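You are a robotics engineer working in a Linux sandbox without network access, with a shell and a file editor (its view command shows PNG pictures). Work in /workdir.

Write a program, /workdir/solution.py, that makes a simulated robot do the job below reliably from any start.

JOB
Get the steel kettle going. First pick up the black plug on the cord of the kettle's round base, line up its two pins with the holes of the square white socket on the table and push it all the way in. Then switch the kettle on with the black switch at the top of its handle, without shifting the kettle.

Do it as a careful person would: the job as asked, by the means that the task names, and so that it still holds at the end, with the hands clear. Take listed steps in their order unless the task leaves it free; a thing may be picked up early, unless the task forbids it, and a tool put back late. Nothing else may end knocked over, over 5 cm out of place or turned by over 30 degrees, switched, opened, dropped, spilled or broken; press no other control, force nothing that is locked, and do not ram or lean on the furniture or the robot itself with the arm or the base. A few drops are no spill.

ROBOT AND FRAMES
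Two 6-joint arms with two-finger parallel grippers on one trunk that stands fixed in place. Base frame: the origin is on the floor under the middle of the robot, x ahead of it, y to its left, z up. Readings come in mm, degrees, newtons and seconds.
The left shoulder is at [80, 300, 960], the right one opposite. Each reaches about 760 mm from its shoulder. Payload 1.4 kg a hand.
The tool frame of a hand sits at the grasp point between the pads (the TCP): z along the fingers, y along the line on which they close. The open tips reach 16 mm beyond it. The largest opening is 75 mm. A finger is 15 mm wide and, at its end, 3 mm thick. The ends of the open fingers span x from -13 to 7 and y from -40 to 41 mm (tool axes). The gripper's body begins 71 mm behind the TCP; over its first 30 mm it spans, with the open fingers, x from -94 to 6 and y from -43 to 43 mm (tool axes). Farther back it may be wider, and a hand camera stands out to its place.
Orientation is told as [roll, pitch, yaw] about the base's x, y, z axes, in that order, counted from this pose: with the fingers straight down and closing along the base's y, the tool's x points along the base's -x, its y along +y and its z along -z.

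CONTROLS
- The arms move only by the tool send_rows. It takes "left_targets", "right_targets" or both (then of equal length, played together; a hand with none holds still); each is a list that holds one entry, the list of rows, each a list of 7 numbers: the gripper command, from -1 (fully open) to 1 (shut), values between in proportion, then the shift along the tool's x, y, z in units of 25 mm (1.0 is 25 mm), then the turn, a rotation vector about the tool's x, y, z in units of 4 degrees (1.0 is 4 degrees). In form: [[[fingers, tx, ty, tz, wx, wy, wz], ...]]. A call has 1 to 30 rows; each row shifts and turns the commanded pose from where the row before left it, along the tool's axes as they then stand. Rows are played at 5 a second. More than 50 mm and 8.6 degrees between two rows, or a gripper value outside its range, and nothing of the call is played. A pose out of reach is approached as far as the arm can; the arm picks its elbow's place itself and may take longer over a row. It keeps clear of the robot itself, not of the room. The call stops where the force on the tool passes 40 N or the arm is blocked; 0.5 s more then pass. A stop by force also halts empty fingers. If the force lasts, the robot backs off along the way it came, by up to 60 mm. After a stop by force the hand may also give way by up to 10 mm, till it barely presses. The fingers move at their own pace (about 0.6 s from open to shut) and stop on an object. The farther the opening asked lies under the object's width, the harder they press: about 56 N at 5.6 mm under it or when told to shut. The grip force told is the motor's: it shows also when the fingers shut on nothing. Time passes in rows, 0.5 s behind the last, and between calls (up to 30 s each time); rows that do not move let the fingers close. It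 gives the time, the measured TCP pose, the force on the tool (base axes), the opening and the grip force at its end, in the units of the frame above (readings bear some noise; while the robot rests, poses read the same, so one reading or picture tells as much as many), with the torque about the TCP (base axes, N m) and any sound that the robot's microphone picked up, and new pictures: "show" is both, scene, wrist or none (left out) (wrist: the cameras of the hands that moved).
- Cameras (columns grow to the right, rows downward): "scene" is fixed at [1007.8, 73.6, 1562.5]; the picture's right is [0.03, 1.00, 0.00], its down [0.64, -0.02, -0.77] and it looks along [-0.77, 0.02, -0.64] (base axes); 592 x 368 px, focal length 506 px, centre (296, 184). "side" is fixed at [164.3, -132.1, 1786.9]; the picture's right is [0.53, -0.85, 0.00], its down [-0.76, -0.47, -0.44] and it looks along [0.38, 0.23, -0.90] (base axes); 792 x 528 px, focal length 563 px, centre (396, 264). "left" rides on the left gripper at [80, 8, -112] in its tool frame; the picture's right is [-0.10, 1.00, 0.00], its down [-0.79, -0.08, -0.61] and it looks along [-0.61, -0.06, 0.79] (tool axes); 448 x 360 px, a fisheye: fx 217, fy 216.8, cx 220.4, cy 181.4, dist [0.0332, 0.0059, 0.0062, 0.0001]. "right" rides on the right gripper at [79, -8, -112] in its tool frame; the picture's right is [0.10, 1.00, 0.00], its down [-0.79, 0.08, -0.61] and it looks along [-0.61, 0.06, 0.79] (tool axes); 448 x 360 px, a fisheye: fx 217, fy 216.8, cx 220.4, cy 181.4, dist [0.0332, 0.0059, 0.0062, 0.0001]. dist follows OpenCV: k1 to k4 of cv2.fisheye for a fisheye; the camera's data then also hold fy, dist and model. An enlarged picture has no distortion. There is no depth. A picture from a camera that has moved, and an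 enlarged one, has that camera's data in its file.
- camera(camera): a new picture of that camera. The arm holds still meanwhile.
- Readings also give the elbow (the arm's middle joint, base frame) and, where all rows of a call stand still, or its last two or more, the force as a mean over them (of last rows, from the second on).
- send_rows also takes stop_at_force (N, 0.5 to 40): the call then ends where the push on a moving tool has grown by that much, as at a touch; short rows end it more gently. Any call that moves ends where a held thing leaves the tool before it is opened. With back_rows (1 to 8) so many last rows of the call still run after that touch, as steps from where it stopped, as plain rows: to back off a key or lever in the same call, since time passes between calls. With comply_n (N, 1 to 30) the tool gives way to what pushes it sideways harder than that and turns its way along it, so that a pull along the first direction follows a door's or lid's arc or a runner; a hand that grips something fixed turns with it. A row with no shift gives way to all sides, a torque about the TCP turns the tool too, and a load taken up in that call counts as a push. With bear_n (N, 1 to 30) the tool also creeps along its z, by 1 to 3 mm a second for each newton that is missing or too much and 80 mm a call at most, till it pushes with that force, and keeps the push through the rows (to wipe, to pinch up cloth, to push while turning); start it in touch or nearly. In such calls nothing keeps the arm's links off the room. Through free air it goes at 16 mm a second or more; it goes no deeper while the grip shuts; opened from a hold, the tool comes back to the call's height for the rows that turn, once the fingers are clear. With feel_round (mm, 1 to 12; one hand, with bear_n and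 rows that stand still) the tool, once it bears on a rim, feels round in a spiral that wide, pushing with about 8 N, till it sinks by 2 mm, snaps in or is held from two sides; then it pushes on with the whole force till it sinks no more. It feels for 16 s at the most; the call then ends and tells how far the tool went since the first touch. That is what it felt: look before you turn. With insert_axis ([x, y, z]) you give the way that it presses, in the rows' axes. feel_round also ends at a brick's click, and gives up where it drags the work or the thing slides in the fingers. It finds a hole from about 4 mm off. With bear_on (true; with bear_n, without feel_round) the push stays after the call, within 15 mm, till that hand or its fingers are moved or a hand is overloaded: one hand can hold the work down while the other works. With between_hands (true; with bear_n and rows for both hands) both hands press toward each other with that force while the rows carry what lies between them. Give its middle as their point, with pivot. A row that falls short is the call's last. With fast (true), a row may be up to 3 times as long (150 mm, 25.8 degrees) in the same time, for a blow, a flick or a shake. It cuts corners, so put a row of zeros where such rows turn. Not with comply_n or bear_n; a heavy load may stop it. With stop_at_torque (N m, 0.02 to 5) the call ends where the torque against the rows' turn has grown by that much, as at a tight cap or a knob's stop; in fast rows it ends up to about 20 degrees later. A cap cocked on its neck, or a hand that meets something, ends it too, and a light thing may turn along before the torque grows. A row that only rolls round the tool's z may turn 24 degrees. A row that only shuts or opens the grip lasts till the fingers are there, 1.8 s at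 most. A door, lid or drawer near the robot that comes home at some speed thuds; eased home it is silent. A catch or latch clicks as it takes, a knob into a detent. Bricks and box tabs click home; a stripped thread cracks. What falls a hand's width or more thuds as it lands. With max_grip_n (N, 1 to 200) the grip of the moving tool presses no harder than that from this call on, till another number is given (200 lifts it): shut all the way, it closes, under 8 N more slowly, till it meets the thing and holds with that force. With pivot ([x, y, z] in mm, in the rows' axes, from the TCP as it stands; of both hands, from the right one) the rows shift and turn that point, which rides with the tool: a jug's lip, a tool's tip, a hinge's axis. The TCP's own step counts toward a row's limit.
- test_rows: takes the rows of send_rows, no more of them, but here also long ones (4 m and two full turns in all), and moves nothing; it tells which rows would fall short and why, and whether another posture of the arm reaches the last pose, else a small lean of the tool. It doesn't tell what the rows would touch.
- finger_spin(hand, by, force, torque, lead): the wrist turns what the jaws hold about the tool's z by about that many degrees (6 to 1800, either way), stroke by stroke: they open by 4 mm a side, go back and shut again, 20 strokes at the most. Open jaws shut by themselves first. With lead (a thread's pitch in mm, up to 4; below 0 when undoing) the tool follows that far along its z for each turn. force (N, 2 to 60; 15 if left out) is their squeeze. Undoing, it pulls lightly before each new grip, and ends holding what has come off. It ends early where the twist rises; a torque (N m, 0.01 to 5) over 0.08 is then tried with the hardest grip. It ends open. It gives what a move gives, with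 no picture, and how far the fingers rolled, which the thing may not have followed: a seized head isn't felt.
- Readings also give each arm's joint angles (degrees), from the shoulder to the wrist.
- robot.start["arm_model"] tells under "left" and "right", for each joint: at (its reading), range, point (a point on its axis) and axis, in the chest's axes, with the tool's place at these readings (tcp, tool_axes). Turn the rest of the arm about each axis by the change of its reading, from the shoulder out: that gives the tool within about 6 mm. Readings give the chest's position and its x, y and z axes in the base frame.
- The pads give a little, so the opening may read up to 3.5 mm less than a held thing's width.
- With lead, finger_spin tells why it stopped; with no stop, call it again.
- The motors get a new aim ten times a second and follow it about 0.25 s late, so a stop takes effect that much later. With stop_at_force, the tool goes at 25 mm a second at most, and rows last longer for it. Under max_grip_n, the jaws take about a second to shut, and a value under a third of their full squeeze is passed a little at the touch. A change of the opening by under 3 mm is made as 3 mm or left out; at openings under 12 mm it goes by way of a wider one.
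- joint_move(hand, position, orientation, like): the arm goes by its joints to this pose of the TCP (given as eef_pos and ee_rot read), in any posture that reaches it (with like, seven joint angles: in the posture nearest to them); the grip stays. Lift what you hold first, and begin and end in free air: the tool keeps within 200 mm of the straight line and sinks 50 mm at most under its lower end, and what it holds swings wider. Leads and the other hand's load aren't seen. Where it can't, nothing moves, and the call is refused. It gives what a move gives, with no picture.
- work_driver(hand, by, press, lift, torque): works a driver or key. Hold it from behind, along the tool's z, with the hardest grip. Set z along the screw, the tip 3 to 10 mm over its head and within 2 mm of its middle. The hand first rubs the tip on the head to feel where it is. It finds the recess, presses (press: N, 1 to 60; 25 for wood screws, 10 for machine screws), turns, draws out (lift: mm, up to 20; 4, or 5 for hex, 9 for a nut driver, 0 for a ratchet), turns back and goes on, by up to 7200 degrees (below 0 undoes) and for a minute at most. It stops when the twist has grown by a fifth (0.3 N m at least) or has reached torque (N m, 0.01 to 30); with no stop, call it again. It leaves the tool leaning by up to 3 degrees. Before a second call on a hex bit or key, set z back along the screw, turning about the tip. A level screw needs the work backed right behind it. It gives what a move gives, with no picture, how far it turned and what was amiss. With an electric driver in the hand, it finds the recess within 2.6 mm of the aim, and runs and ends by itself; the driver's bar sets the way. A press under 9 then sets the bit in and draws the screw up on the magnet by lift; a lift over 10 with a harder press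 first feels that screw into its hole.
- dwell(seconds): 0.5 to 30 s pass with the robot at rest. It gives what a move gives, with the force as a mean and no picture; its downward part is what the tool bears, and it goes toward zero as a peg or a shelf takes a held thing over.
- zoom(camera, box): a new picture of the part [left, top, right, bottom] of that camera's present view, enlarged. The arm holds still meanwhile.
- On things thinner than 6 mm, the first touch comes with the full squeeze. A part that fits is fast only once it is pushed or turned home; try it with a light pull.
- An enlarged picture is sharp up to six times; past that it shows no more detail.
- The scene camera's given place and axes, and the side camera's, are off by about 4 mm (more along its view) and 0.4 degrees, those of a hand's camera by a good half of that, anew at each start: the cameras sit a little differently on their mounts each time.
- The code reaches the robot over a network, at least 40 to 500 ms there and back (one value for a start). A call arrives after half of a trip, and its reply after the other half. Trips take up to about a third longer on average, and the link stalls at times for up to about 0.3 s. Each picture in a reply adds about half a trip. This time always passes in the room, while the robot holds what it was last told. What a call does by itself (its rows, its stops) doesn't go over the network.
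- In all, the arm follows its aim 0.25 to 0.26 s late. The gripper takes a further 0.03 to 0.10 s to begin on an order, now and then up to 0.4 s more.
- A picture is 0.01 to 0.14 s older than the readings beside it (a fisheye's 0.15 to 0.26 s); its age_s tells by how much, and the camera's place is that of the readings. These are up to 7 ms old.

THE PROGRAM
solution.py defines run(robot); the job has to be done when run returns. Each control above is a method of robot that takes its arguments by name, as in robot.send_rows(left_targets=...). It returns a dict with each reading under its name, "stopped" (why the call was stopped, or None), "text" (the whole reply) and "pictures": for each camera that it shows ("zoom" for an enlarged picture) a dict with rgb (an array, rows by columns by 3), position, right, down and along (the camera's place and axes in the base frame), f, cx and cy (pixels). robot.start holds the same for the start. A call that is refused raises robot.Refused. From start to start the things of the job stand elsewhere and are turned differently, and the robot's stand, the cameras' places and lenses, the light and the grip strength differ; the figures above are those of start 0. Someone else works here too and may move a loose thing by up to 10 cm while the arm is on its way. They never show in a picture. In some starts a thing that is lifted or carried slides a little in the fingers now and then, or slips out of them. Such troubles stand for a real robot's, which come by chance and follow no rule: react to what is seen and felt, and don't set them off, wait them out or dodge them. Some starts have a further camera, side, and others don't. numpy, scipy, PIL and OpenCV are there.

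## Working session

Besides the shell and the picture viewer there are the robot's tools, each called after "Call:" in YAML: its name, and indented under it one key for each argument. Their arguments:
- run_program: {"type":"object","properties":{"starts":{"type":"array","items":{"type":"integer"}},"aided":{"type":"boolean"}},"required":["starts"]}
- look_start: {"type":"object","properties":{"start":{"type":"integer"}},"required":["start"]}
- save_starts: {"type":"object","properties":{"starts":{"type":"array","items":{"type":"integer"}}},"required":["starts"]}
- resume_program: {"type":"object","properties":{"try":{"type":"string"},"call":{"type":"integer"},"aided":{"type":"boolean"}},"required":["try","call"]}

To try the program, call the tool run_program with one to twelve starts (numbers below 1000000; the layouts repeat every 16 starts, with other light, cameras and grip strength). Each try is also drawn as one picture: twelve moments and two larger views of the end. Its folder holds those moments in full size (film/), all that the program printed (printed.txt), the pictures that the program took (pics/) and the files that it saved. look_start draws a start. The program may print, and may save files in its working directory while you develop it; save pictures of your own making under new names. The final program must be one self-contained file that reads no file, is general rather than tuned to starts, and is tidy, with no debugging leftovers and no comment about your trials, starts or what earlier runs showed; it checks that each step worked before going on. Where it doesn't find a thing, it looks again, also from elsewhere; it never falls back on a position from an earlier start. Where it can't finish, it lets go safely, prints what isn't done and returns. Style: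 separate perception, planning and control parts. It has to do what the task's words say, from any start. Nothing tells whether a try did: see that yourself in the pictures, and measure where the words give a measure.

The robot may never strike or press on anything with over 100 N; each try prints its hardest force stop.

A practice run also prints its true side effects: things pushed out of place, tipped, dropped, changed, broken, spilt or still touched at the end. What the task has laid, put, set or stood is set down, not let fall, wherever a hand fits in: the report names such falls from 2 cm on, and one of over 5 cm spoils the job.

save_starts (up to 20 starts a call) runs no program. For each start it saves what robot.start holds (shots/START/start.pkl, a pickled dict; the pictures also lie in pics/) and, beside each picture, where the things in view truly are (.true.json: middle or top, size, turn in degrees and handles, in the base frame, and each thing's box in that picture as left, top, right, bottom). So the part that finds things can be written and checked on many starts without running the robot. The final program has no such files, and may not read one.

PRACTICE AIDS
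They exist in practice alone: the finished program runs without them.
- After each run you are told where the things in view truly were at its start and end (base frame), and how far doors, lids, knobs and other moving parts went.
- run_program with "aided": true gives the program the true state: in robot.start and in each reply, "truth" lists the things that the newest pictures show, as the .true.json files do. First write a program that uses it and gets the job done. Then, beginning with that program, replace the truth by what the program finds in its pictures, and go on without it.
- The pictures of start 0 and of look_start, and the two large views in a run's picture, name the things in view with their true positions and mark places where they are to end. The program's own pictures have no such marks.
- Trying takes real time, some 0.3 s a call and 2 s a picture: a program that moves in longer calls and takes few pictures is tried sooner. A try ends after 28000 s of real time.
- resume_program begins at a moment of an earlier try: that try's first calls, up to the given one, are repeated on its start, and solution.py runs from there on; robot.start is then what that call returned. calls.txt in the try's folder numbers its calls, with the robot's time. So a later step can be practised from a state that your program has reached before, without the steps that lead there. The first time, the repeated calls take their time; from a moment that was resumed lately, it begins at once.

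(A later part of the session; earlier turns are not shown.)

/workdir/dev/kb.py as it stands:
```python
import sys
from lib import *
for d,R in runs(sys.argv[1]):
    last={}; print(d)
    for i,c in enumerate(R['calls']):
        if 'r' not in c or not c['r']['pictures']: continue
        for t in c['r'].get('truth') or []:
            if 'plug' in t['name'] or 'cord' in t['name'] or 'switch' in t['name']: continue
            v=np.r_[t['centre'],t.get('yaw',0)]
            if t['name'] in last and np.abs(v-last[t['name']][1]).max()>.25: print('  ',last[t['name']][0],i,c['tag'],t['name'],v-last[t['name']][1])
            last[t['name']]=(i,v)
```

```bash
cd /workdir/dev && python sm.py '024_*'; python kb.py '024_*'; grep -n -A30 'inspect' ../runs/023_start245/log.txt | cut -c1-220 | tail -60; cp -r src src_024
```

```text
024_start248 | cal 4 | cal 7 | cand T v0.9 v0.87 | [38]G 0 lean 24 tilt 5 cord 94 | held 35.2 | carried 134 | pecks 3 | push 20 snap sight [-0.2 0.8 -19.7] [0.3 0.5 0. ] | inspect 0.94 [0. -0. -0.3] | land [1.1 0. -0.8] | press 5 | [116]DONE | cpu 10.734214786999999
024_start249 | cal 7 | cal 10 | cand T v0.89 v0.88 | [44]G 0 lean 36 tilt 2 cord -123 | held 35.2 | [54]X stopped in row 7 (left hand): the held thing left the tool; the commanded pose is now the measured one. | cand T v0.88 v0.88 | [75]G 0 lean 42 tilt 2 cord -118 | held 35.2 | [89]X stopped in row 5 (left hand): the held thing left the tool; the commanded pose is now the measured one. | cand T v0.88 v0.87 | [110]G 0 lean 42 tilt 2 cord -119 | held 35.5 | carried 135 | pecks 5 | push 20 snap sight [0.1 0.3 -19.6] [0.1 0.1 0.2] | inspect 0.93 [-0.1 0. -0.1] | land [0.8 -0.3 -1.4] | press 9 | [204]DONE | cpu 21.999335675
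024_start250 | cal 4 | cal 7 | cand T v0.85 v0.88 | [38]G 0 lean 24 tilt 0 cord -175 | held 35.1 | carried 135 | pecks 3 | push 20 snap sight [-0.1 0.8 -19.8] [0.1 0.5 -0.1] | inspect 0.89 [0.1 -0.2 0.2] | land [0.3 0.2 -4.1] | press 5 | [115]DONE | cpu 10.392707479
024_start251 | cal 4 | cal 7 | cand T v0.91 v0.92 | [38]G 0 lean 36 tilt 2 cord -107 | held 35.2 | carried 135 | pecks 2 | push 20 snap sight [-0.1 0.6 -19.6] [0.5 0.4 0.3] | inspect 0.94 [0. -0. -0.3] | land [0.4 0.2 0.9] | press 9 | [120]DONE | cpu 10.179387454999999
024_start252 | cal 6 | cal 9 | cand T v0.96 v0.93 | [42]G 0 lean 27 tilt 2 cord 42 | held 35.2 | carried 134 | pecks 1 | push 20 snap sight [-0.1 0.7 -19.6] [0.4 0.5 -0.1] | inspect 0.93 [0.1 -0. -0.1] | land [0.7 -0.3 -3.1] | press 9 | [120]DONE | cpu 10.5078063
024_start253 | cal 4 | cal 7 | cand T v0.89 v0.9 | [38]G 0 lean 24 tilt 3 cord 117 | held 35.5 | carried 133 | pecks 1 | push 20 snap sight [-0.1 0.6 -19.6] [0.2 0.5 -0. ] | inspect 0.96 [0.1 -0.1 -0.3] | land [0.5 -0.4 -0.9] | press 2 | [103]DONE | cpu 10.283855587
024_start254 | cal 7 | cal 10 | cand T v0.9 v0.87 | [44]G -180 lean 24 tilt 3 cord -20 | held 35.3 | carried 8 | cand T v0.85 v0.9 | [80]G 48 lean 27 tilt 1 cord 11 | held 53.2 | carried 135 | pecks 1 | push 33  sight [0.1 0.5 -13.6] [0.2 0.2 0. ] | inspect 0.81 [0. 0.1 -0.5] | land [0.8 -0.7 -2.7] | press 9 | [168]DONE | cpu 20.060560772000002
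024_start255 | cal 4 | cal 7 | cand T v0.95 v0.91 | [38]G 90 lean 24 tilt 3 cord -45 | held 39.4 | carried 134 | pecks 1 | push 20 snap sight [0.1 0. -19.2] [0. 0.1 0.3] | inspect 0.95 [0. -0. -0.1] | land [-0.1 -0.3 -3.3] | press 2 | [106]DONE | cpu 15.348185215
024_start248
   46 49 carry kettle lid [1. 0. 0. 0.]
   97 102 switch kettle base [1. 0. 0. 0.]
024_start249
   123 126 carry kettle lid [1. 0. 0. 0.]
   140 143 peck kettle base [1. 0. 0. 0.]
   181 186 switch steel kettle [ 0. -1.  0.  1.]
   181 186 switch kettle base [0. 0. 0. 1.]
   196 203 lamp kettle base [ 0. -1.  0.  0.]
024_start250
   97 101 switch steel kettle [1. 0. 0. 0.]
   97 101 switch kettle base [ 0. -1.  0.  0.]
   101 103 switch kettle lid [ 0. -1.  0.  0.]
024_start251
   46 49 carry kettle lid [1. 0. 0. 0.]
   98 102 switch steel kettle [ 0. -1.  0.  0.]
   98 102 switch kettle base [1. 0. 0. 0.]
   102 104 switch kettle base [-1.  0.  0.  0.]
   112 119 lamp kettle lid [ 0. -1.  0.  0.]
   112 119 lamp steel kettle [0. 0. 0. 1.]
   112 119 lamp kettle base [ 0. -1.  0.  1.]
024_start252
024_start253
   91 95 switch steel kettle [1. 0. 0. 0.]
024_start254
024_start255
103:[188] inspect 0.84 [-0.1  0.2 -0.6]
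104-[191]    lid 0.34 [513.78 356.42 724.05] [141.21 318.65]
105-[193]    lid 0.34 [513.78 354.42 724.05] [200.91 334.22]
106-[195]    lid 0.32 [517.78 356.42 724.05] [ 95.08 272.55]
107-[195]    mark [585.72 286.56 933.86] 1.5516174237964944
108-[198]    mark shift [ 0.63 -0.58  0.91]
109-[201]    mark shift [-0.23 -0.58  0.09]
110-[204]    mark shift [-0.68 -0.74 -0.37]
111-[206] land [ 0.2  0.3 -2. ]
112-[208] press 2 [-0.6  0.6 -2.1] [-1.8 -0.2 -0.4] {'centre': [579.0, 270.0, 922.0], 'now': 0.1}
113-[210] press 3 [-2.6  1.1 -2.5] [ 1.6 -0.6  3.3] {'centre': [579.0, 270.0, 922.0], 'now': 0.1}
114-[212] press 4 [-3.1  1.8 -3.1] [2.6 0.3 4.3] {'centre': [579.0, 270.0, 922.0], 'now': 0.3}
115-[214] press 5 [-3.4  2.1 -3.4] [-7.2 -1.1  0.1] {'centre': [579.0, 270.0, 922.0], 'now': 0.2}
116-[216] press 7 [-3.5  2.3 -3.4] [ 0.4 -0.5  5.3] {'centre': [579.0, 270.0, 922.0], 'now': 0.4}
117-[218] press 9 [-4.   1.6 -4.5] [-6.6 -0.1  4.5] {'centre': [579.0, 270.0, 922.0], 'now': 0.5}
118-[220] press 11 [-7.2  3.5 -9.3] [-5.1 -1.7  5.6] {'centre': [578.0, 271.0, 917.0], 'now': 12.0}
119-[228]    lid 0.34 [514.34 355.88 724.05] [147.83 314.11]
120-[230]    lid 0.34 [514.34 355.88 724.05] [244.44  94.73]
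121-[232]    lid 0.33 [516.34 355.88 724.05] [ 96.25 269.84]
122-[232]    mark [ 449.68  335.63 1028.79] 98.38349804355217
123-[234]    lid 0.33 [514.34 353.88 724.05] [119.76 297.15]
124-[234]    mark [ 449.68  335.63 1028.79] 98.38349804355217
125-[234]    mark [ 427.79  341.87 1032.67] 87.56815374762314
126-[234]    mark [591.11 286.11 923.28] 1.1646954273909553
127-[237]    mark shift [-0.11 -3.1   1.48]
128-[239]    mark shift [-0.43 -1.71  0.55]
129-[243]    mark shift [0.43 0.39 0.32]
130-[249] land [ 1.1 -0.3  0.3]
131-[251] press 2 [0.5 0.5 0. ] [-1.5 -0.3 -1.5] {'centre': [578.0, 271.0, 917.0], 'now': 12.0}
132-[258] The plug is in and the kettle's lamp is lit.
133-[260] cpu 56.288758117
```

```bash
cd /workdir/dev && cat src/10_geometry.py src/20_view.py
```

```text
"""Plug the kettle's cord into the table socket, then press the kettle's switch.

Lengths are in mm, angles in degrees, poses are 4x4 matrices in the base frame.
The file has five parts: geometry, perception, planning, control and the job itself.
"""
import collections
import contextlib
import itertools

import cv2
import numpy as np
from scipy import ndimage
from scipy.optimize import least_squares
from scipy.spatial.transform import Rotation

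# ======================================================================================
# Geometry
# ======================================================================================

UP = np.array([0.0, 0.0, 1.0])
FINGERS_DOWN = np.diag([-1.0, 1.0, -1.0])


def pose(rotation=np.eye(3), position=(0, 0, 0)):
    T = np.eye(4)
    T[:3, :3], T[:3, 3] = rotation, position
    return T


def inverse(T):
    return pose(T[:3, :3].T, -T[:3, :3].T @ T[:3, 3])


def apply(T, points):
    return np.asarray(points, float) @ T[:3, :3].T + T[:3, 3]


def shifted(T, by):
    return pose(T[:3, :3], T[:3, 3] + by)


def turn(vector):
    return Rotation.from_rotvec(vector, degrees=True).as_matrix()


def turn_vector(rotation):
    return Rotation.from_matrix(rotation).as_rotvec(degrees=True)


def motion(six):
    """The pose of a shift (first three numbers) and a rotation vector (last three)."""
    return pose(turn(six[3:6]), six[:3])


def motion_vector(T):
    return np.r_[T[:3, 3], turn_vector(T[:3, :3])]


def unit(vectors):
    return vectors / (np.linalg.norm(vectors, axis=-1, keepdims=True) + 1e-12)


def heading(vector):
    return np.degrees(np.arctan2(vector[1], vector[0]))


def direction(angle):
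    a = np.radians(angle)
    return np.stack([np.cos(a), np.sin(a), np.zeros_like(a)], -1)


def wrap(angle):
    return (angle + 180) % 360 - 180


def angle_between(a, b):
    return np.degrees(np.arccos(np.clip(unit(a) @ unit(b), -1, 1)))


def hand_pose(position, yaw, lean, sideways=0):
    """Fingers pointing down, leaned forward by lean, the hand facing yaw."""
    R = Rotation.from_euler("xyz", [sideways, -lean, yaw], degrees=True).as_matrix()
    return pose(R @ FINGERS_DOWN, position)


class Kinematics:
    """Forward and inverse kinematics of one arm, built from the robot's arm model."""

    HOME = np.array([0.0, 0, 90, 90, 90, 0])  # upper arm upright, fingers straight down

    def __init__(self, start, side):
        model = start["arm_model"][side]
        real = [i for i, axis in enumerate(model["axis"]) if any(axis)]
        T = pose(np.array(start["chest axes"]).T, start["chest position"])
        points, axes = [], []
        for i, home in zip(real, self.HOME):
            point, axis = np.array(model["point"][i]), np.array(model["axis"][i])
            points.append(apply(T, point))
            axes.append(np.round(T[:3, :3] @ axis))
            R = turn(axis * (home - model["at"][i]))
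            T = T @ pose(R, point - R @ point)
        self.points, self.axes = np.array(points), np.array(axes)
        self.limits = np.array(model["range"])[real]
        self.home_tool = pose(FINGERS_DOWN, apply(T, model["tcp"]))
        self.home_wrist = np.r_[self.points[5, :2], self.points[4, 2]]
        self.offsets = np.zeros(6)  # true joint angles less their readings; the limits hold for the readings

    def links(self, q):
        """How each of the six links has moved from HOME; q may be a stack of postures."""
        q = np.radians(q - self.HOME)
        T, moved = np.eye(4), []
        for i, (point, axis) in enumerate(zip(self.points, self.axes)):
            K = np.cross(np.eye(3), axis)
            a = q[..., i, None, None]
            R = np.eye(3) + np.sin(a) * K + (1 - np.cos(a)) * K @ K
            step = np.zeros(q.shape[:-1] + (4, 4))
            step[..., :3, :3], step[..., :3, 3], step[..., 3, 3] = R, point - R @ point, 1
            T = T @ step
            moved.append(T)
        return moved

    def tool(self, q):
        return self.links(q)[-1] @ self.home_tool

    def jacobian(self, q, point):
        """Shift (mm) of a point on the tool, and the tool's turn, per radian of each joint."""
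        columns = []
        for T, origin, axis in zip(self.links(q), self.points, self.axes):
            axis = T[:3, :3] @ axis
            columns.append(np.r_[np.cross(axis, point - apply(T, origin)), axis])
        return np.array(columns).T

    def joints(self, T, margin=0.0):
        """The elbow-up posture for a tool pose; None if it isn't margin inside the limits."""
        base, shoulder, elbow, hinge = self.points[:4]
        wrist = apply(T @ inverse(self.home_tool), self.home_wrist) - base
        swing = heading(wrist)
        unswing = turn(-swing * UP)
        rest = Rotation.from_matrix(unswing @ T[:3, :3] @ FINGERS_DOWN)
        pitch, tilt, roll = rest.as_euler("YXZ", degrees=True)
        reach = unswing @ wrist + base - shoulder - turn([0, pitch, 0]) @ (self.home_wrist - hinge)
        upper, fore = elbow - shoulder, hinge - elbow
        a, b, c = (np.hypot(v[0], v[2]) for v in (upper, fore, reach))
        if not abs(a - b) < c < a + b:
            return None
        lift = np.degrees(np.arctan2(reach[0], reach[2]) - np.arccos((a * a + c * c - b * b) / (2 * a * c)))
        bend = np.degrees(np.arccos((c * c - a * a - b * b) / (2 * a * b)) - np.arctan2(fore[0], fore[2]))
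        q = self.HOME + np.array([swing, lift, bend, pitch - lift - bend, tilt, roll]) * self.axes.sum(1)
        return q if self.room(q) >= margin else None

    def room(self, q):
        """Degrees left to the nearest joint limit or to a straight elbow."""
        q, fore = q - self.offsets, self.points[3] - self.points[2]
        straight = self.HOME[2] - np.degrees(np.arctan2(fore[0], fore[2]))
        return min(np.min(q - self.limits[:, 0]), np.min(self.limits[:, 1] - q), (q[2] - straight) / 2)


# ======================================================================================
# Perception
# ======================================================================================

class View:
    """A picture with its lens and the camera's pose (x right, y down, z along the view)."""

    def __init__(self, picture):
        self.rgb = picture["rgb"]
        self.size = np.array(self.rgb.shape[1::-1])
        self.focal = np.array([picture["f"], picture.get("fy", picture["f"])])
        self.centre = np.array([picture["cx"], picture["cy"]])
        self.fisheye = picture["dist"] if picture.get("model") == "fisheye" else None
        axes = np.c_[picture["right"], picture["down"], picture["along"]]
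        self.pose = pose(Rotation.from_matrix(axes).as_matrix(), picture["position"])
        self.joints = None  # the arm's joint readings, for a hand camera

    @property
    def position(self):
        return self.pose[:3, 3]

    def project(self, points, camera=None):
        local = apply(inverse(self.pose if camera is None else camera), points)
        across, depth = local[..., :2], local[..., 2:]
        if self.fisheye is None:
            return self.centre + self.focal * across / np.maximum(depth, 1e-3)
        angle = np.arctan2(np.linalg.norm(across, axis=-1, keepdims=True), depth)
        radius = angle * np.polyval([*self.fisheye[::-1], 1], angle ** 2)
        return self.centre + self.focal * unit(across) * radius

    def rays(self, pixels):
        flat = (np.asarray(pixels, float) - self.centre) / self.focal
        radius = np.linalg.norm(flat, axis=-1, keepdims=True)
        if self.fisheye is None:
            angle = np.arctan(radius)
        else:
            angles = np.linspace(0, 1.7, 400)
            angle = np.interp(radius, angles * np.polyval([*self.fisheye[::-1], 1], angles ** 2), angles)
        return np.concatenate([unit(flat) * np.sin(angle), np.cos(angle)], -1) @ self.pose[:3, :3].T

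    def on_level(self, pixels, height):
        """Where the rays of these pixels meet a level plane."""
        rays = self.rays(pixels)
        return self.position + rays * (height - self.position[2]) / np.minimum(rays[..., 2:], -1e-3)

    def shows(self, pixels, border=1):
        inside = ((pixels > border) & (pixels < self.size - border)).all(-1)
        if self.fisheye is not None:
            inside &= np.linalg.norm((pixels - self.centre) / self.focal, axis=-1) < 1.1
        return inside

    def scale(self, point):
        """Pixels per mm at a point."""
        return self.focal[0] / np.linalg.norm(point - self.position)

    def grey(self, blur):
        return cv2.GaussianBlur(self.rgb.astype(np.float32).mean(2), (0, 0), blur)

    def tones(self, blur):
        """Brightness and two tints; the tints part a black thing from dark wood."""
        red, green, blue = cv2.split(cv2.GaussianBlur(self.rgb.astype(np.float32), (0, 0), blur))
        return np.dstack([(red + green + blue) / 3 + 15, 1.5 * (red - green), 1.5 * (green - blue)])


class Edges:
    """The edges of a view, with faint ones counting nearly as much as strong ones."""

    def __init__(self, view, blur, smear, faint):
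        tones = view.tones(blur)
        down, right = np.gradient(tones, axis=(0, 1))
        steps = ((right + 1j * down) ** 2).sum(2) * 2 * np.pi * (blur / tones[..., 0]) ** 2
        strongest = ndimage.maximum_filter(np.abs(steps), int(2 * blur) | 1)
        self.view = view
        self.field = ndimage.gaussian_filter((steps / (strongest + faint ** 2)).astype(np.complex64), smear)

    def support(self, pixels, normals):
        """Near 1 where an edge has the given normal, near -1 where one runs across, else 0."""
        column, row = np.moveaxis(np.clip(pixels, 0, self.view.size - 1).astype(int), -1, 0)
        return (self.field[row, column] * (normals[..., 0] - 1j * normals[..., 1]) ** 2).real * self.view.shows(pixels)


def sample(image, pixels):
    """Bilinear values of an image, with one or more channels, at pixel positions."""
    at = [pixels[..., 1] - 0.5, pixels[..., 0] - 0.5]
    if image.ndim == 2:
        return ndimage.map_coordinates(image, at, order=1, mode="nearest")
    return np.stack([sample(image[..., c], pixels) for c in range(image.shape[2])], -1)


def rounded_box(half, radius, middle=(0, 0, 0), steps=5):
    """Points on the corners of a box with rounded edges; their hull is the box."""
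    a, b = (g.ravel() for g in np.meshgrid(*[np.linspace(0, np.pi / 2, steps)] * 2))
    octant = np.c_[np.cos(a) * np.cos(b), np.sin(a) * np.cos(b), np.sin(b)]
    corner = np.array(half) - radius + radius * np.unique(octant.round(6), axis=0)
    return np.concatenate([corner * s for s in itertools.product((-1, 1), repeat=3)]) + middle


def circle(radius, count, height=0.0):
    return radius * direction(np.arange(count) * 360 / count) + height * UP


def level_grid(half, step):
    """A square of level shifts round the origin."""
    marks = np.arange(-(half // step), half // step + 1) * float(step)
    return np.array([(x, y, 0) for x in marks for y in marks])


def best_apart(points, scores, spacing, count):
    """The indices of the highest scores whose points lie at least spacing apart."""
    scores, chosen = scores.astype(float), []
    while len(chosen) < count and np.isfinite(scores).any():
        chosen.append(scores.argmax())
        scores[np.linalg.norm(points - points[chosen[-1]], axis=1) < spacing] = -np.inf
    return chosen


def hull(pixels):
    return cv2.convexHull(pixels.astype(np.float32), returnPoints=False).ravel()


def outside_hull(polygon, pixels):
    """Roughly how far pixels lie outside a convex polygon; below zero inside."""
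    edges = unit(np.roll(polygon, -1, 0) - polygon)
    normals = np.c_[edges[:, 1], -edges[:, 0]]
    return (pixels @ normals.T - (polygon * normals).sum(1)).max(-1)


def outline(view, T, parts, spacing):
    """The silhouette of convex parts at pose T: model points and outward picture normals."""
    pixels = [view.project(apply(T, part)) for part in parts]
    corners = [hull(p) for p in pixels]
    points, normals = [], []
    for k, (part, uv, i) in enumerate(zip(parts, pixels, corners)):
        j = np.roll(i, -1)
        edges = uv[j] - uv[i]
        run = np.r_[0, np.cumsum(np.linalg.norm(edges, axis=1))]
        at = np.arange(0, run[-1], max(spacing, run[-1] / 400))
        e = np.searchsorted(run[:-1], at, "right") - 1
        t = ((at - run[e]) / (run[e + 1] - run[e] + 1e-9))[:, None]
        free = np.ones(len(at), bool)
        for other in range(len(parts)):
            if other != k:
                free &= outside_hull(pixels[other][corners[other]], uv[i[e]] + t * edges[e]) > 1
        points.append((part[i[e]] * (1 - t) + part[j[e]] * t)[free])
        normals.append(unit(np.c_[edges[e, 1], -edges[e, 0]])[free])
    return np.concatenate(points), np.concatenate(normals)


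def profiles(image, pixels, normals, reach):
    """Image values along the normals, in half pixels: the offsets and one row for each pixel."""
    offsets = np.arange(-round(2 * reach), round(2 * reach) + 1) / 2
    return offsets, sample(image, pixels[:, None] + offsets[None, :, None] * normals[:, None])


def peaks(offsets, response):
    """The offset and height of each row's highest point, to a fraction of a step."""
    k = np.clip(response.argmax(1), 1, len(offsets) - 2)
    before, top, after = (response[np.arange(len(k)), k + d] for d in (-1, 0, 1))
    fraction = np.clip((after - before) / (2 * (2 * top - before - after) + 1e-9), -1, 1)
    return offsets[k] + fraction * (offsets[1] - offsets[0]), top


def adjust(T, residuals, tolerance, prior=None, rounds=3):
    """Robust least squares for a pose. residuals and prior map a pose to misfits."""
    nudges = [motion(0.01 * e) for e in np.eye(6)]

    def linearised(function):
        r = function(T)
        return r, np.array([function(T @ nudge) - r for nudge in nudges]).T / 0.01

    for _ in range(rounds):
        r, J = linearised(residuals)
        weight = 1 / (tolerance ** 2 + r ** 2)
        H, g = J.T @ (J * weight[:, None]) + 1e-4 * np.eye(6), J.T @ (weight * r)
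        if prior is not None:
            r, J = linearised(prior)
            H, g = H + J.T @ J, g + J.T @ r
        T = T @ motion(-np.linalg.solve(H, g))
    return T
```

```bash
cd /workdir/dev && cat src/22_socket.py src/24_calib.py src/26_kettle.py src/28_plug.py
```

```text
# ---- The socket. Its frame: origin between the holes, x through them, z up.

SOCKET_HEIGHT = 37.2
SOCKET_PARTS = [rounded_box((42, 42, 5), 3, (0, 0, -5.2)), rounded_box((44, 44, 14), 3, (0, 0, -23.2))]
SOCKET_RING = circle(24.8, 60)
PIN_OFFSET = 9.5
HOLES = np.array([[PIN_OFFSET, 0, 0], [-PIN_OFFSET, 0, 0]])


def white_patches(view, places):
    """Those of the places where the view shows a white patch of about the socket's size, best first."""
    white = cv2.GaussianBlur(view.rgb.min(2).astype(np.float32), (0, 0), 1)
    places = places[view.shows(view.project(places), 8)]
    inner, outer = (sample(white, view.project(places[:, None] + circle(r, 16))) for r in (24, 85))
    scores = np.percentile(inner, 15, axis=1) - np.percentile(outer, 40, axis=1)
    return [places[i] for i in best_apart(places, scores, 70, 4) if scores[i] > 50]


def find_holes(view, size):
    """Dark spots about size pixels wide that lie on plain white: their middles and widths."""
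    grey = view.grey(0.7)
    white = view.rgb.min(2).astype(np.float32)
    reach = int(2 * size) | 1
    ground = cv2.morphologyEx(grey, cv2.MORPH_CLOSE, np.ones((reach + 2, reach + 2)))
    labels, _ = ndimage.label((grey < 0.7 * ground) & (ground > 110))
    pad, spots = int(0.4 * size) + 4, []
    for number, (rows, columns) in enumerate(ndimage.find_objects(labels), 1):
        top, left = max(rows.start - pad, 0), max(columns.start - pad, 0)
        window = np.s_[top:rows.stop + pad, left:columns.stop + pad]
        spot = labels[window] == number
        if not 0.08 * size ** 2 < spot.sum() < 3 * size ** 2:
            continue
        distance = ndimage.distance_transform_edt(~spot)
        rim = (distance > pad - 2) & (distance <= pad)
        level = np.median(grey[window][rim])
        if grey[window][rim].min() < 0.8 * level or np.median(white[window][rim]) < 0.85 * level:
            continue
        y, x = ndimage.center_of_mass(np.clip(0.9 * level - grey[window], 1e-6, None) * (distance < 2.5))
        spots.append((left + x + 0.5, top + y + 0.5, np.sqrt(spot.sum() * 4 / np.pi)))
    return np.array(spots).reshape(-1, 3)


def hole_pairs(view, size):
    """Pairs of like spots that stand as far apart as a socket's holes."""
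    for a, b in itertools.combinations(find_holes(view, size), 2):
        if 0.7 < a[2] / b[2] < 1.43 and 1.8 < np.linalg.norm(a[:2] - b[:2]) / a[2] < 7:
            yield np.array([a[:2], b[:2]])


def fit_socket(view, T, reaches, holes=None, covers=()):
    """Fit the socket's outline, ring and holes, searching within reaches (mm) in turn.

    covers are the corners of convex things in front of it. Returns the pose and the share of edges found.
    """
    grey, first = view.grey(1.0), T
    scale = view.scale(T[:3, 3])
    share = 0.0
    covers = [pixels[hull(pixels)] for pixels in map(view.project, covers)]
    for reach in np.maximum(np.array(reaches) * scale, 2.5):
        points, normals = outline(view, T, SOCKET_PARTS, 2 * scale)
        ring = view.project(apply(T, SOCKET_RING))
        along = np.roll(ring, -1, 0) - np.roll(ring, 1, 0)
        on_ring = np.arange(len(points) + len(ring)) >= len(points)
        points = np.r_[points, SOCKET_RING]
        normals = np.r_[normals, unit(np.c_[along[:, 1], -along[:, 0]])]
        pixels = view.project(apply(T, points))
        offsets, values = profiles(grey, pixels, normals, reach)
        line = 12 * ndimage.gaussian_filter1d(values, 2, axis=1, order=2, mode="nearest")
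        offset, strength = peaks(offsets, np.where(on_ring[:, None], line, -np.gradient(values, axis=1)))
        seen = np.all([view.shows(pixels, 3)] + [outside_hull(cover, pixels) > scale for cover in covers], axis=0)
        good = seen & (strength > 1 + values.mean(1) / 80)
        if good.sum() < 30:
            return first, 0.0
        points, normals, found = points[good], normals[good], (pixels + offset[:, None] * normals)[good]

        def residuals(S):
            r = ((view.project(apply(S, points)) - found) * normals).sum(1)
            if holes is None:
                return r
            return np.r_[r, np.tile((view.project(apply(S, HOLES)) - holes).ravel(), 8)]

        T = adjust(T, residuals, reach / 5, lambda S: motion_vector(inverse(first) @ S) / (20, 20, 20, 4, 4, 4))
        share = np.sum(np.abs(residuals(T)[:len(points)]) < 0.8) / seen.sum()
    return T, share


def measure_socket(view, guess, yaw_known=True):
    """The socket's pose as this view has it, from a guess some centimetres off; None if it isn't seen."""
    for holes in hole_pairs(view, 5.5 * view.scale(guess[:3, 3])):
        ends = view.on_level(holes, guess[2, 3])
        if (ends[0] - ends[1]) @ guess[:3, 0] < 0:
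            holes, ends = holes[::-1], ends[::-1]
        nearer = 2 * PIN_OFFSET / np.linalg.norm(ends[0] - ends[1])
        middle = view.position + (ends.mean(0) - view.position) * nearer
        T = pose(turn(heading(ends[0] - ends[1]) * UP), middle)
        if not 0.5 < nearer < 2 or (yaw_known and angle_between(T[:3, 0], guess[:3, 0]) > 25):
            continue
        T, share = fit_socket(view, T, (12, 8, 4, 2, 1, 1), holes)
        if share > 0.6 and angle_between(T[:3, 2], UP) < 15:
            return T
    return None


def refit_socket(view, guess, covers):
    """The socket's pose from a good guess, even with its holes hidden; None if it isn't there."""
    fits = []
    for shift in sorted(level_grid(15, 15), key=np.linalg.norm):
        T, _ = fit_socket(view, shifted(guess, view.pose[:3, :3] @ shift), (12, 8, 8, 4, 4, 2, 1, 1), None, covers)
        fits.append(fit_socket(view, T, (4, 2, 1, 1, 0.7), None, covers))
        if fits[-1][1] > 0.8:
            break
    T, share = max(fits, key=lambda fit: fit[1])
    print('   socket share', len(fits), round(share, 2), motion_vector(inverse(guess) @ T))  # DEV
    return T if share > 0.55 else None


class Calibration:
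    """Joint offsets and the hand camera's seat, learned from sightings of the socket.

    The socket stands still and level, so all sightings have to agree on one level pose.
    """

    OFFSET_SPREAD = np.array([0.5, 3, 3, 4, 1.5, 1.5])
    SEAT_SPREAD = np.array([2.5, 2.5, 2.5, 0.3, 0.3, 0.3])
    JOINT_PLAY = np.array([0.13, 0.1, 0.15, 0.18, 0.15, 0.15])

    def __init__(self, kinematics, mount):
        self.kinematics, self.read_mount, self.mount = kinematics, mount, mount
        self.sightings = []
        self.socket = None

    def true_joints(self, joints):
        return joints + self.kinematics.offsets

    def read_joints(self, posture):
        return posture - self.kinematics.offsets

    def camera(self, joints):
        return self.kinematics.tool(self.true_joints(joints)) @ self.mount

    def add(self, view, socket):
        """Take in the socket's pose as one view has it, and solve again."""
        seen = inverse(view.pose) @ socket
        J = self.kinematics.jacobian(self.true_joints(view.joints), socket[:3, 3])
        J[:3] = np.radians(J[:3])
        far = np.linalg.norm(seen[:3, 3]) / 200
        noise = np.diag([0.3 * far] * 3 + [0.06 * far] * 3) ** 2 + J @ np.diag(self.JOINT_PLAY ** 2) @ J.T
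        self.sightings.append((view.joints, seen, np.linalg.inv(np.linalg.cholesky(noise))))
        first = socket if self.socket is None else self.socket
        joints, seen, whiten = (np.array(column) for column in zip(*self.sightings))

        def unpack(x):
            return (x[:6] * self.OFFSET_SPREAD, self.read_mount @ motion(x[6:12] * self.SEAT_SPREAD),
                    pose(turn((heading(first[:3, 0]) + x[15]) * UP), first[:3, 3] + x[12:15]))

        def residuals(x):
            offsets, mount, level = unpack(x)
            each = self.kinematics.tool(joints + offsets) @ mount @ seen
            misfit = np.c_[each[:, :3, 3] - level[:3, 3], turn_vector(each[:, :3, :3] @ level[:3, :3].T)]
            return np.r_[np.einsum("nij,nj->ni", whiten, misfit).ravel(), x[:12]]

        self.kinematics.offsets, self.mount, self.socket = unpack(least_squares(residuals, np.zeros(16)).x)


# ---- The kettle. Its frame: origin on the table under its axis, x toward the handle, z up.

KETTLE_HEIGHT = 210.0
KETTLE_PROFILE = ([0, 20, 90, 140, 170, 190, 210], [81, 78, 77, 70, 61, 52, 52])  # heights, radii
LID_HEIGHT, LID_RADIUS = 204.0, 47.0
SWITCH_MARK = np.array([99.5, 0, 209])  # the white I/O sign
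SWITCH_TRAVEL = 6.5
PILOT_LAMP = np.array([62.0, 0, 205])


def lid_scores(view, places):
    """How much the view looks like a dark lid in a steel ring over each place on the table."""
    scale = view.scale(np.median(places, axis=0) + LID_HEIGHT * UP)
    edges = Edges(view, max(scale, 1), 2.5 * scale, faint=0.25)
    ring = view.project(places[:, None] + circle(LID_RADIUS, 24, LID_HEIGHT))
    along = unit(np.roll(ring, -1, 1) - np.roll(ring, 1, 1))
    roundness = edges.support(ring, along[..., ::-1] * (1, -1)).mean(1)
    grey = view.grey(0.8) + 15
    steel = np.median(sample(ndimage.maximum_filter(grey, int(6 * scale) | 1), ring), axis=1)
    lid = np.percentile(sample(grey, view.project(places[:, None] + circle(28, 12, LID_HEIGHT))), 80, axis=1)
    return roundness * np.clip(steel / lid - 1, 0, 1)


def find_mark(view, places):
    """The pixel of the switch's white sign, looked for at these places; None if none of them shows it."""
    grey = view.grey(0.7) + 15
    inner, outer = (sample(grey, view.project(places[:, None] + pattern))
                    for pattern in (level_grid(2, 1), circle(6.5, 20)))
    scores = inner.mean(1) / np.percentile(outer, 85, axis=1) * view.shows(view.project(places), 8)
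    best = scores.argmax()
    if scores[best] < 1.25 or np.median(outer[best]) > 135:
        return None
    pixels = view.project(places[best] + level_grid(5, 0.25))
    weights = np.maximum(sample(grey, pixels) - (inner[best].mean() + np.median(outer[best])) / 2, 0)
    return weights @ pixels / weights.sum()


def triangulate(sightings):
    """The point nearest to the rays of (view, pixel) pairs, and how far the farthest ray passes it."""
    across = [np.eye(3) - np.outer(view.rays(pixel), view.rays(pixel)) for view, pixel in sightings]
    origins = [view.position for view, _ in sightings]
    point = np.linalg.solve(sum(across), sum(A @ o for A, o in zip(across, origins)))
    return point, max(np.linalg.norm(A @ (point - o)) for A, o in zip(across, origins))


def lamp_is_lit(view, kettle):
    """Whether the handle shows a bright spot with a red glow round it."""
    rgb = cv2.GaussianBlur(view.rgb.astype(np.float32), (0, 0), 1)
    colours = sample(rgb, view.project(apply(kettle, PILOT_LAMP + level_grid(11, 0.5))))
    bright = colours[:, 0] > 215
    red = colours[:, 0] > 1.25 * colours[:, 1:].max(1) + 12
    return bright.sum() > 40 and red.sum() > 15


# ---- The plug. Its frame: origin in the body's middle, x along the pins' line, pins down, cord toward -y.

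PLUG_HALF = np.array([18.0, 20.0, 12.0])
PIN_LENGTH = 19.0
STANDING = PLUG_HALF[2] + PIN_LENGTH  # the height of the plug's middle when it stands on its pins
PIN_TIPS = HOLES - STANDING * UP
PLUG_BODY = rounded_box(PLUG_HALF - 0.2, 6.1)  # blur eats a little into a dark thing's outline
PLUG_SLEEVE = np.r_[circle(5.4, 16, -20), circle(5.4, 16, -34)][:, [0, 2, 1]] + 2.4 * UP
PLUG_SHELL = [PLUG_BODY, PLUG_SLEEVE]
WHOLE_PLUG = PLUG_SHELL + [tip + np.r_[circle(2.3, 8), circle(2.3, 8, PIN_LENGTH)] for tip in PIN_TIPS]
GOOD_FIT, SURE_FIT = 0.75, 0.8


def plug_turns(step, rolls, pitches):
    angles = list(itertools.product(rolls, pitches, range(0, 360, step)))
    return Rotation.from_euler("yxz", angles, degrees=True).as_matrix()


UPRIGHT = plug_turns(10, [0], [0])
TIPPED = plug_turns(15, range(-80, 90, 20), range(-60, 61, 20))  # the shell looks alike upside down


def silhouette_scores(edges, T, shifts):
    """How well the plug's silhouette lies on edges, for the pose T moved by each of the shifts."""
    view = edges.view
    points, normals = outline(view, T, PLUG_SHELL, 3 * view.scale(T[:3, 3]))
    return edges.support(view.project(apply(T, points) + shifts[:, None]), normals).mean(1)


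def blackness(view, places):
    """1 where the view is dark and hardly tinted round a place, falling to 0 where it isn't."""
    tones = np.median(sample(view.tones(2), view.project(places[..., None, :] + circle(8, 8))), axis=-2)
    bright, tint = tones[..., 0], np.linalg.norm(tones[..., 1:], axis=-1)
    return np.clip((190 - bright) / 40, 0, 1) * np.clip((0.6 - tint / bright) / 0.2, 0, 1)


def spot_plugs(view, cells, reach, turns):
    """For each cell and turn, the pose within a level reach that looks most like the plug: poses and scores."""
    scale = view.scale(cells.mean(0))
    edges, shifts = Edges(view, 0.7 * scale, 0.65 * scale, faint=0.04), level_grid(reach, 2)
    poses, best = [], []
    for cell, black in zip(cells, blackness(view, cells[:, None] + shifts)):
        for rotation in turns:
            scores = silhouette_scores(edges, pose(rotation, cell), shifts) * black
            poses.append(pose(rotation, cell + shifts[scores.argmax()]))
            best.append(scores.max())
    return np.array(poses), np.array(best)


def pose_spread(shifts, turns, axes=np.eye(3)):
    """How far a pose may be off along and about some axes: one motion vector for each."""
    return np.kron(np.eye(2), axes.T) * np.r_[shifts, turns][:, None]


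class PlugFitter:
    """Fits the plug's silhouette in one enlarged view.

    Only sharp edges count: grain, shadows and highlights are soft.
    """

    def __init__(self, view, near, parts):
        self.view, self.scale, self.parts = view, view.scale(near), parts
        self.tones = view.tones(max(0.22 * self.scale, 0.8))
        self.random = np.random.default_rng(0)

    def strips(self, T, reach):
        """Across each outline point: the offsets (mm), how edge-like each is, and the point's shift with the pose."""
        view, scale = self.view, self.scale
        points, normals = outline(view, T, self.parts, 1.6 * scale)
        pixels = view.project(apply(T, points))
        along = normals[:, ::-1] * (scale, -scale)
        rows = [profiles(self.tones, pixels + t * along, normals, reach * scale) for t in np.linspace(-1.5, 1.5, 5)]
        values = np.mean([row[1] for row in rows], axis=0)
        slope = 2 * scale * np.gradient(values, axis=1)
        slope -= ndimage.median_filter(slope, (1, int(5 * scale) | 1, 1), mode="mirror")
        steps = np.linalg.norm(slope, axis=-1) / values[..., :1].mean(1)
        strongest = ndimage.maximum_filter1d(steps, int(3 * scale) | 1, axis=1)
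        edginess = steps ** 2 / (strongest ** 2 + 0.04 ** 2) * view.shows(pixels, 3)[:, None]
        moves = [((view.project(apply(T @ motion(0.01 * e), points)) - pixels) * normals).sum(1) for e in np.eye(6)]
        return rows[0][0] / scale, edginess, np.array(moves) / (0.01 * scale)

    def fit(self, guess, spread):
        """The best pose within about a spread of a guess, and the share of its outline on edges."""
        mean, shape = np.zeros(6), np.eye(6)
        for reach, blurs in ((7, (0.9, 0.8, 0.7, 0.5)), (3, (0.5, 0.35, 0.25)), (2, (0.15, 0.1, 0.1))):
            centre = mean
            offsets, edginess, moves = self.strips(guess @ motion(centre @ spread), reach)
            step, moves = offsets[1] - offsets[0], spread @ moves
            for blur in blurs:
                widened = ndimage.maximum_filter1d(edginess, int(blur / step) | 1)
                table = ndimage.gaussian_filter1d(widened, blur / step)
                table[:, [0, -1]] = 0
                trials = self.random.multivariate_normal(mean, shape, 800)
                at = np.clip(np.rint(((trials - centre) @ moves - offsets[0]) / step), 0, len(offsets) - 1).astype(int)
                scores = table[np.arange(len(table)), at].mean(1) - 0.002 * (trials ** 2).sum(1)
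                best = trials[np.argsort(-scores)[:30]]
                mean, shape = best.mean(0), 1.5 * np.cov(best.T)
        T = guess @ motion(mean @ spread)
        offsets, edginess, _ = self.strips(T, 2)
        return T, edginess[:, np.abs(offsets) < 0.4].max(1).mean() - 0.002 * (mean ** 2).sum()

    def free_fit(self, guess):
        """The fit for a rough guess; its distance from the camera is least sure."""
        return self.fit(guess, pose_spread((2, 2, 6), (5, 5, 5), guess[:3, :3].T @ self.view.pose[:3, :3]))


def best_of(fits):
    return max(fits, key=lambda fit: fit[1])


def recognise_plug(view, place):
    """The pose that fits best for a plug near a place, standing or lying any way, and its score."""
    fitter = PlugFitter(view, place, WHOLE_PLUG)

    def likely(turns, count):
        poses, scores = spot_plugs(view, place[None], 20, turns)
        return poses[best_apart(poses[:, :3, :3].reshape(-1, 9), scores, 0.6, count)]

    standing = best_of(map(fitter.free_fit, likely(UPRIGHT, 6)))
    if standing[1] > 0.85:
        return standing
    fits = sorted(map(fitter.free_fit, likely(TIPPED, 30)), key=lambda fit: -fit[1])
    lying = best_of(fitter.free_fit(T @ pose(turn([0, roll, 0]))) for T, _ in fits[:6] for roll in (-12, 0, 12, 180))
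    return lying if lying[1] > standing[1] + 0.03 else standing


def refit_plug(view, guess, spread):
    """The fit for a plug whose pose is about known; it may have tipped about the spread's first axis."""
    fitter = PlugFitter(view, guess[:3, 3], PLUG_SHELL)
    return best_of(fitter.fit(guess @ motion(angle * unit(spread[3])), spread) for angle in (-16, -8, 0, 8, 16))


def fit_entered_plug(view, seat):
    """The fit for a plug whose pins are some way into the holes; seat is its pose when right in."""
    fitter, spread = PlugFitter(view, seat[:3, 3], PLUG_SHELL), pose_spread((0.5, 0.5, 2.5), (2, 2, 1.5))
    return best_of(fitter.fit(seat @ pose(position=proud * UP), spread) for proud in (0, 4, 9, 14))
```

```bash
cd /workdir/dev && grep -n -B1 -A45 'peck' ../runs/024_start254/log.txt | cut -c1-210 | head -60; cat lib.py; cat fits.py
```

```text
41-[98]    sight [-1.8  0.6 16.9] [-0.3  0.6  0.1] F [-2.  3. -0.]
42:[100] peck
43-[101]    refit 0.95 [507.34 -10.03 792.09] [   0.17   -0.95 -135.71] [-0.1  0.3 -0.1 -0.1 -1.  -0.5] {'centre': [501.0, -8.0, 777.0], 'yaw': -135.0, 'tilt': 1}
44-[101]    socket share 1 0.92 [ 0.98  0.22 -0.07  0.03 -0.03  0.1 ]
45-[101]    sight [ 1.5 -0.1 -1.4] [-0.  -0.9 -0.3] F [-4.  3.  1.]
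46-[103]    refit 0.94 [507.33 -10.47 786.24] [   0.16   -0.9  -135.66] [-0.5  0.5 -0.4  0.1 -0.  -0. ] {'centre': [502.0, -7.0, 773.0], 'yaw': -135.0, 'tilt': 0}
47-[103]    socket share 1 0.91 [-1.49  0.36 -1.03  0.08  0.08 -0.19]
48-[103]    sight [ 0.3  0.5 -6.2] [ 0.  -0.8 -0.1] F [-1.  1.  4.]
49-[104] push 6 
50-[105]    refit 0.95 [506.39 -10.72 783.94] [   0.66   -0.97 -135.8 ] [ 0.4 -0.5  0.3  0.4 -0.5 -0.3] {'centre': [502.0, -7.0, 770.0], 'yaw': -135.0, 'tilt': 0}
51-[105]    socket share 1 0.89 [-0.67  0.36 -0.43 -0.01  0.11 -0.04]
52-[105]    sight [ 0.5  0.6 -8.1] [ 0.5 -0.7 -0.2] F [ 2. -2.  7.]
53-[106] push 9 
54-[107]    refit 0.94 [505.93 -11.22 779.32] [  -0.15   -0.12 -135.49] [ 0.1  0.3  0.  -0.1  0.3  0. ] {'centre': [502.0, -7.0, 766.0], 'yaw': -135.0, 'tilt': 1}
55-[107]    socket share 1 0.8 [-0.47  0.27 -0.13  0.05  0.19 -0.02]
56-[107]    sight [  0.2   0.5 -12.6] [-0.2  0.3  0.1] F [-1.  2.  8.]
57-[108] push 12 
58-[109]    refit 0.94 [506.64 -10.05 776.75] [  -0.13   -0.12 -135.57] [-0.9  0.1 -0.3  0.   0.1  0.1] {'centre': [502.0, -7.0, 765.0], 'yaw': -135.0, 'tilt': 1}
59-[109]    socket share 9 0.8 [ 1.25  0.4  -1.18  0.16  0.16  0.08]
60-[109]    sight [  0.    0.6 -14. ] [-0.1  0.5 -0. ] F [ 0. -0. 11.]
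61-[110] push 16 
62-[111]    refit 0.96 [505.8   -9.39 775.44] [  -1.06   -0.16 -135.36] [ 0.8 -0.1  0.4 -0.5 -0.   0.2] {'centre': [502.0, -7.0, 764.0], 'yaw': -135.0, 'tilt': 1}
63-[111]    socket share 1 0.81 [ 0.05  1.   -0.83  0.2   0.14  0.04]
64-[111]    sight [  0.2   0.1 -14.5] [-0.8  0.6  0.2] F [ 2. -2. 17.]
65-[112] push 20 
66-[113]    refit 0.93 [503.85  -7.15 772.67] [  -0.53   -0.17 -135.84] [-0.3  0.1 -0.   0.6  0.1 -0.4] {'centre': [502.0, -7.0, 764.0], 'yaw': -135.0, 'tilt': 1}
67-[113]    socket share 9 0.8 [ 0.05  3.08 -2.4   0.61  0.07 -0.  ]
68-[113]    sight [  0.    0.7 -14.8] [ 0.3  0.6 -0.3] F [ 2. -2. 22.]
69-[114] push 24 
70-[115]    refit 0.95 [502.44  -6.97 771.67] [  -1.89   -0.84 -135.27] [ 0.1 -0.1  0.  -0.5 -0.4  0.6] {'centre': [502.0, -7.0, 764.0], 'yaw': -135.0, 'tilt': 1}
71-[115]    socket share 1 0.8 [-0.86  1.29 -1.14  0.22 -0.04 -0.04]
72-[115]    sight [  0.4   0.2 -14.7] [-0.8 -0.1  0.3] F [ 1. -1. 25.]
73-[116] push 28 
74-[117]    refit 0.94 [499.45  -6.13 766.14] [  -2.01    0.18 -135.48] [ 0.3 -0.2 -0.2 -0.3  0.9  0. ] {'centre': [502.0, -7.0, 764.0], 'yaw': -135.0, 'tilt': 1}
75-[117]    socket share 1 0.8 [-1.28  2.43 -6.07  0.77  0.17 -0.13]
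76-[117]    sight [ -0.    0.2 -14.2] [-0.1  1.1  0.2] F [ 0.  0. 28.]
77-[118] push 31 
78-[119]    refit 0.95 [499.96  -4.6  765.69] [  -2.32   -0.16 -135.36] [-0.2  0.2  0.  -0.  -0.2 -0. ] {'centre': [502.0, -7.0, 765.0], 'yaw': -135.0, 'tilt': 1}
79-[119]    socket share 1 0.82 [ 1.36  0.87 -0.81  0.13  0.03  0.1 ]
80-[119]    sight [  0.1   0.2 -13.9] [-0.3  0.8  0.3] F [-1. -0. 32.]
81-[120] push 33 
82-[121]    refit 0.95 [499.93  -4.34 765.68] [  -1.87   -0.76 -135.58] [-0.8  0.1  0.2  0.2 -0.3 -0.2] {'centre': [502.0, -7.0, 765.0], 'yaw': -135.0, 'tilt': 1}
83-[121]    socket share 1 0.81 [-0.16  0.3  -0.28  0.03 -0.02 -0.  ]
84-[121]    sight [  0.1   0.5 -13.6] [0.2 0.2 0. ] F [-1.  1. 34.]
85-[122] NOTE None ['heard: snap']
86-[132]    socket share 1 0.95 [ 1.17 -1.14  1.94 -0.41 -0.21 -0.29]
87-[132]    refit 0.81 [509.31  -9.72 775.18] [   0.79    0.97 -135.21]  {'centre': [502.0, -7.0, 760.0], 'yaw': -135.0, 'tilt': 0}
import glob
from common import *
for _f in sorted(glob.glob('/workdir/dev/src/*.py')): exec(compile(open(_f).read(),_f,'exec'))
np.set_printoptions(suppress=True,linewidth=200,precision=2)
def unpack(r): return dict(r,pictures={c:dict(p,rgb=cv2.imdecode(p['rgb'],1)) for c,p in r['pictures'].items()})
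def rec(d): return pickle.load(open(glob.glob(f'/workdir/runs/{d}/rec.pkl')[0],'rb'))
def pics(R,tag=None): return [(i,c,View(p)) for i,c in enumerate(R['calls']) if 'r' in c and (tag is None or c['tag'] in tag) for p in unpack(c['r'])['pictures'].values()]
def small(im,s): return cv2.resize(im,None,fx=s,fy=s,interpolation=cv2.INTER_AREA)
def placed(R,v):
    K=Kinematics(R['start'],'left'); s=unpack(R['start']); a=Arm.__new__(Arm); a.side='left'; a.kinematics=K; a.sounds=''; a.read(s)
    rm=inverse(K.tool(a.joints))@View(s['pictures']['left']).pose
    v.joints=K.joints(v.pose@inverse(rm),-5); v.tool=K.tool(v.joints+R['extra']['offsets']); v.pose=v.tool@R['extra']['mount']; return v
def draw(v,T,parts=None,crop=None,size=400,extra=None,g=.6):
    parts=parts or WHOLE_PLUG; c=v.project(T[:3,3]); h=(crop or 45)*v.scale(T[:3,3]); k=size/(2*h)
    M=np.array([[k,0,-(c[0]-h)*k+(k-1)/2],[0,k,-(c[1]-h)*k+(k-1)/2]]); im=gam(cv2.warpAffine(v.rgb,M,(size,size),flags=cv2.INTER_CUBIC),g)
    p=outline(v,T,parts,2*v.scale(T[:3,3]))[0]; p=np.r_[p,PIN_TIPS if extra is None else extra]
    for u in (v.project(apply(T,p))-c+h)*k: cv2.circle(im,tuple(int(x) for x in np.round((u-.5)*16)),12,(255,255,0),-1,cv2.LINE_AA,4)
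    return im
def true_plug(R,i):
    for c in R['calls'][i::-1]+[dict(r=R['start'])]:
        for t in c.get('r',{}).get('truth',[]):
            if t['name']=='kettle base plug' and c['r']['pictures']: return R['extra']['E']@pose(turn(t['yaw']*UP),np.array(t['centre'])+9.7*UP)
def reg(v,G,search=True):
    "re-express view in the socket's frame"
    M=measure_socket(v,G) if search else None
    if M is None:
        best=[]
        for d in (itertools.product((-16,0,16),repeat=2) if search else [(0,0)]):
            T,sh=fit_socket(v,shifted(G,v.pose[:3,:2]@d),(12,8,8,4,4,2,1,1)); T,sh=fit_socket(v,T,(4,2,1,1,.7)); best.append((sh,T))
        sh,M=max(best,key=lambda b:b[0])
    else: sh=1
    v.pose=inverse(M)@v.pose; return M,sh
def track(R):
    s=unpack(R['start']); K=Kinematics(s,'left'); a=Arm.__new__(Arm); a.side='left'; a.kinematics=K; a.sounds=''; a.read(s); T=K.tool(a.joints); L=[]
    for i,c in enumerate(R['calls']):
        if 'left_targets' in c['kw'] and 'r' in c:
            for row in c['kw']['left_targets'][0]: T=T@motion(np.array(row[1:])*(25,25,25,4,4,4))
            a.read(c['r'])
            if c['r']['stopped']: T=K.tool(a.joints)
            L.append((i,c['tag'],K.joints(T),a.joints.copy()))
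    return K,L
def plot(series,w=900,h=200,title=''):
    im=np.full((h,w,3),255,np.uint8); A=np.concatenate(series); lo,hi=A.min(),A.max()+1e-9
    for s,col in zip(series,((255,0,0),(0,0,255),(0,160,0),(0,0,0),(200,0,200))):
        p=np.c_[np.linspace(8,w-8,len(s)),h-8-(np.array(s)-lo)/(hi-lo)*(h-26)].astype(np.int32); cv2.polylines(im,[p],False,col,1,cv2.LINE_AA)
        for q in p: cv2.circle(im,tuple(map(int,q)),2,col,-1)
    cv2.putText(im,f'{title} {lo:.2f}..{hi:.2f}',(4,12),0,.4,(0,0,0)); im[-1]=0; im[:,-1]=0; return im
def runs(pat): return [(d.split('/')[-1],rec(d.split('/')[-1])) for d in sorted(glob.glob('/workdir/runs/'+pat))]
def zooms(R,*tags): return [placed(R,v) for i,c,v in pics(R,tags) if c['name']=='zoom' and c['kw']['camera']=='left']
LAY=[(430,157,-58),(284,132,-164),(422,160,-129),(282,186,-26),(357,206,-65),(391,183,11),(425,-21,-7),(415,187,139),(325,227,93),(362,243,-123),(336,227,-176),(368,229,-107),(402,48,43),(293,193,119),(394,184,-20),(326,87,-45)]
def world(n,side='left'):
    s,T=load(n); n%=16; K=Kinematics(s,side); obs=Obstacles(s['right_eef_pos'] if side=='left' else (285,505,1030)); pl=Planner(K,obs)
    sx={0:(502,-78),6:(502,-78),2:(467,28),5:(537,-42),14:(502,-7)}.get(n,(431,-7) if n in (1,3,10,13,15) else (467,-42))
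    obs.socket=pose(turn(45*UP),(*sx,757.2)); obs.kettle=pose(turn(-45*UP),(sx[0]-28,sx[1]+382,720)); x,y,c=LAY[n]
    return K,obs,pl,GraspPlanner(pl),pose(turn((c+90)*UP),(x,y,750.5))
def tplug(R,i):
    "true plug (centre in the calibrated frame, yaw, tilt) in call i"
    so=[t for t in R['start']['truth'] if t['name']=='socket'][0]; S=R['extra']['S']; a=(heading(S[:3,0])-45+90)%180-90
    E=pose(turn(a*UP),S[:3,3])@pose(position=-np.r_[so['centre'][:2],757.2])
    for t in R['calls'][i]['r'].get('truth') or []:
        if t['name']=='kettle base plug': return apply(E,t['centre']),t.get('yaw',0),t.get('tilt',0)
def dataset(pat,tags,wide):
    out=[]
    for d,R in runs(pat):
        for i,c,v in pics(R,tags):
            if c['name']!='zoom': continue
            v=placed(R,v); t=tplug(R,i); prev=R['calls'][i-1]['name']
            if (c['tag']=='tile' and prev!='zoom')!=wide: continue
            if t is not None and not v.shows(v.project(t[0]),v.size[0]*(.1 if wide else .3)): t=None
            out.append((d[9:],i,v,t,R['extra']['S'][2,3]-37.2))
    return out
import sys
from lib import *
ims=[]
for d,R in runs(sys.argv[1]):
    lo,hi=(int(sys.argv[3]),int(sys.argv[4])) if len(sys.argv)>3 else (0,1e9)
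    for i,tag,T,sc,cam in R['extra'].get('fits',[]):
        if (len(sys.argv)<3 or sys.argv[2]=='all' or tag in sys.argv[2].split(',')) and lo<=i<=hi:
            v=View(unpack(R['calls'][i]['r'])['pictures']['zoom']); v.pose=cam
            ims.append(label(draw(v,cam@T,size=200),f'{d[9:]} {i} {tag} {sc:.2f}'))
print(len(ims)); save('a.png',tile(ims[:48],8))
```

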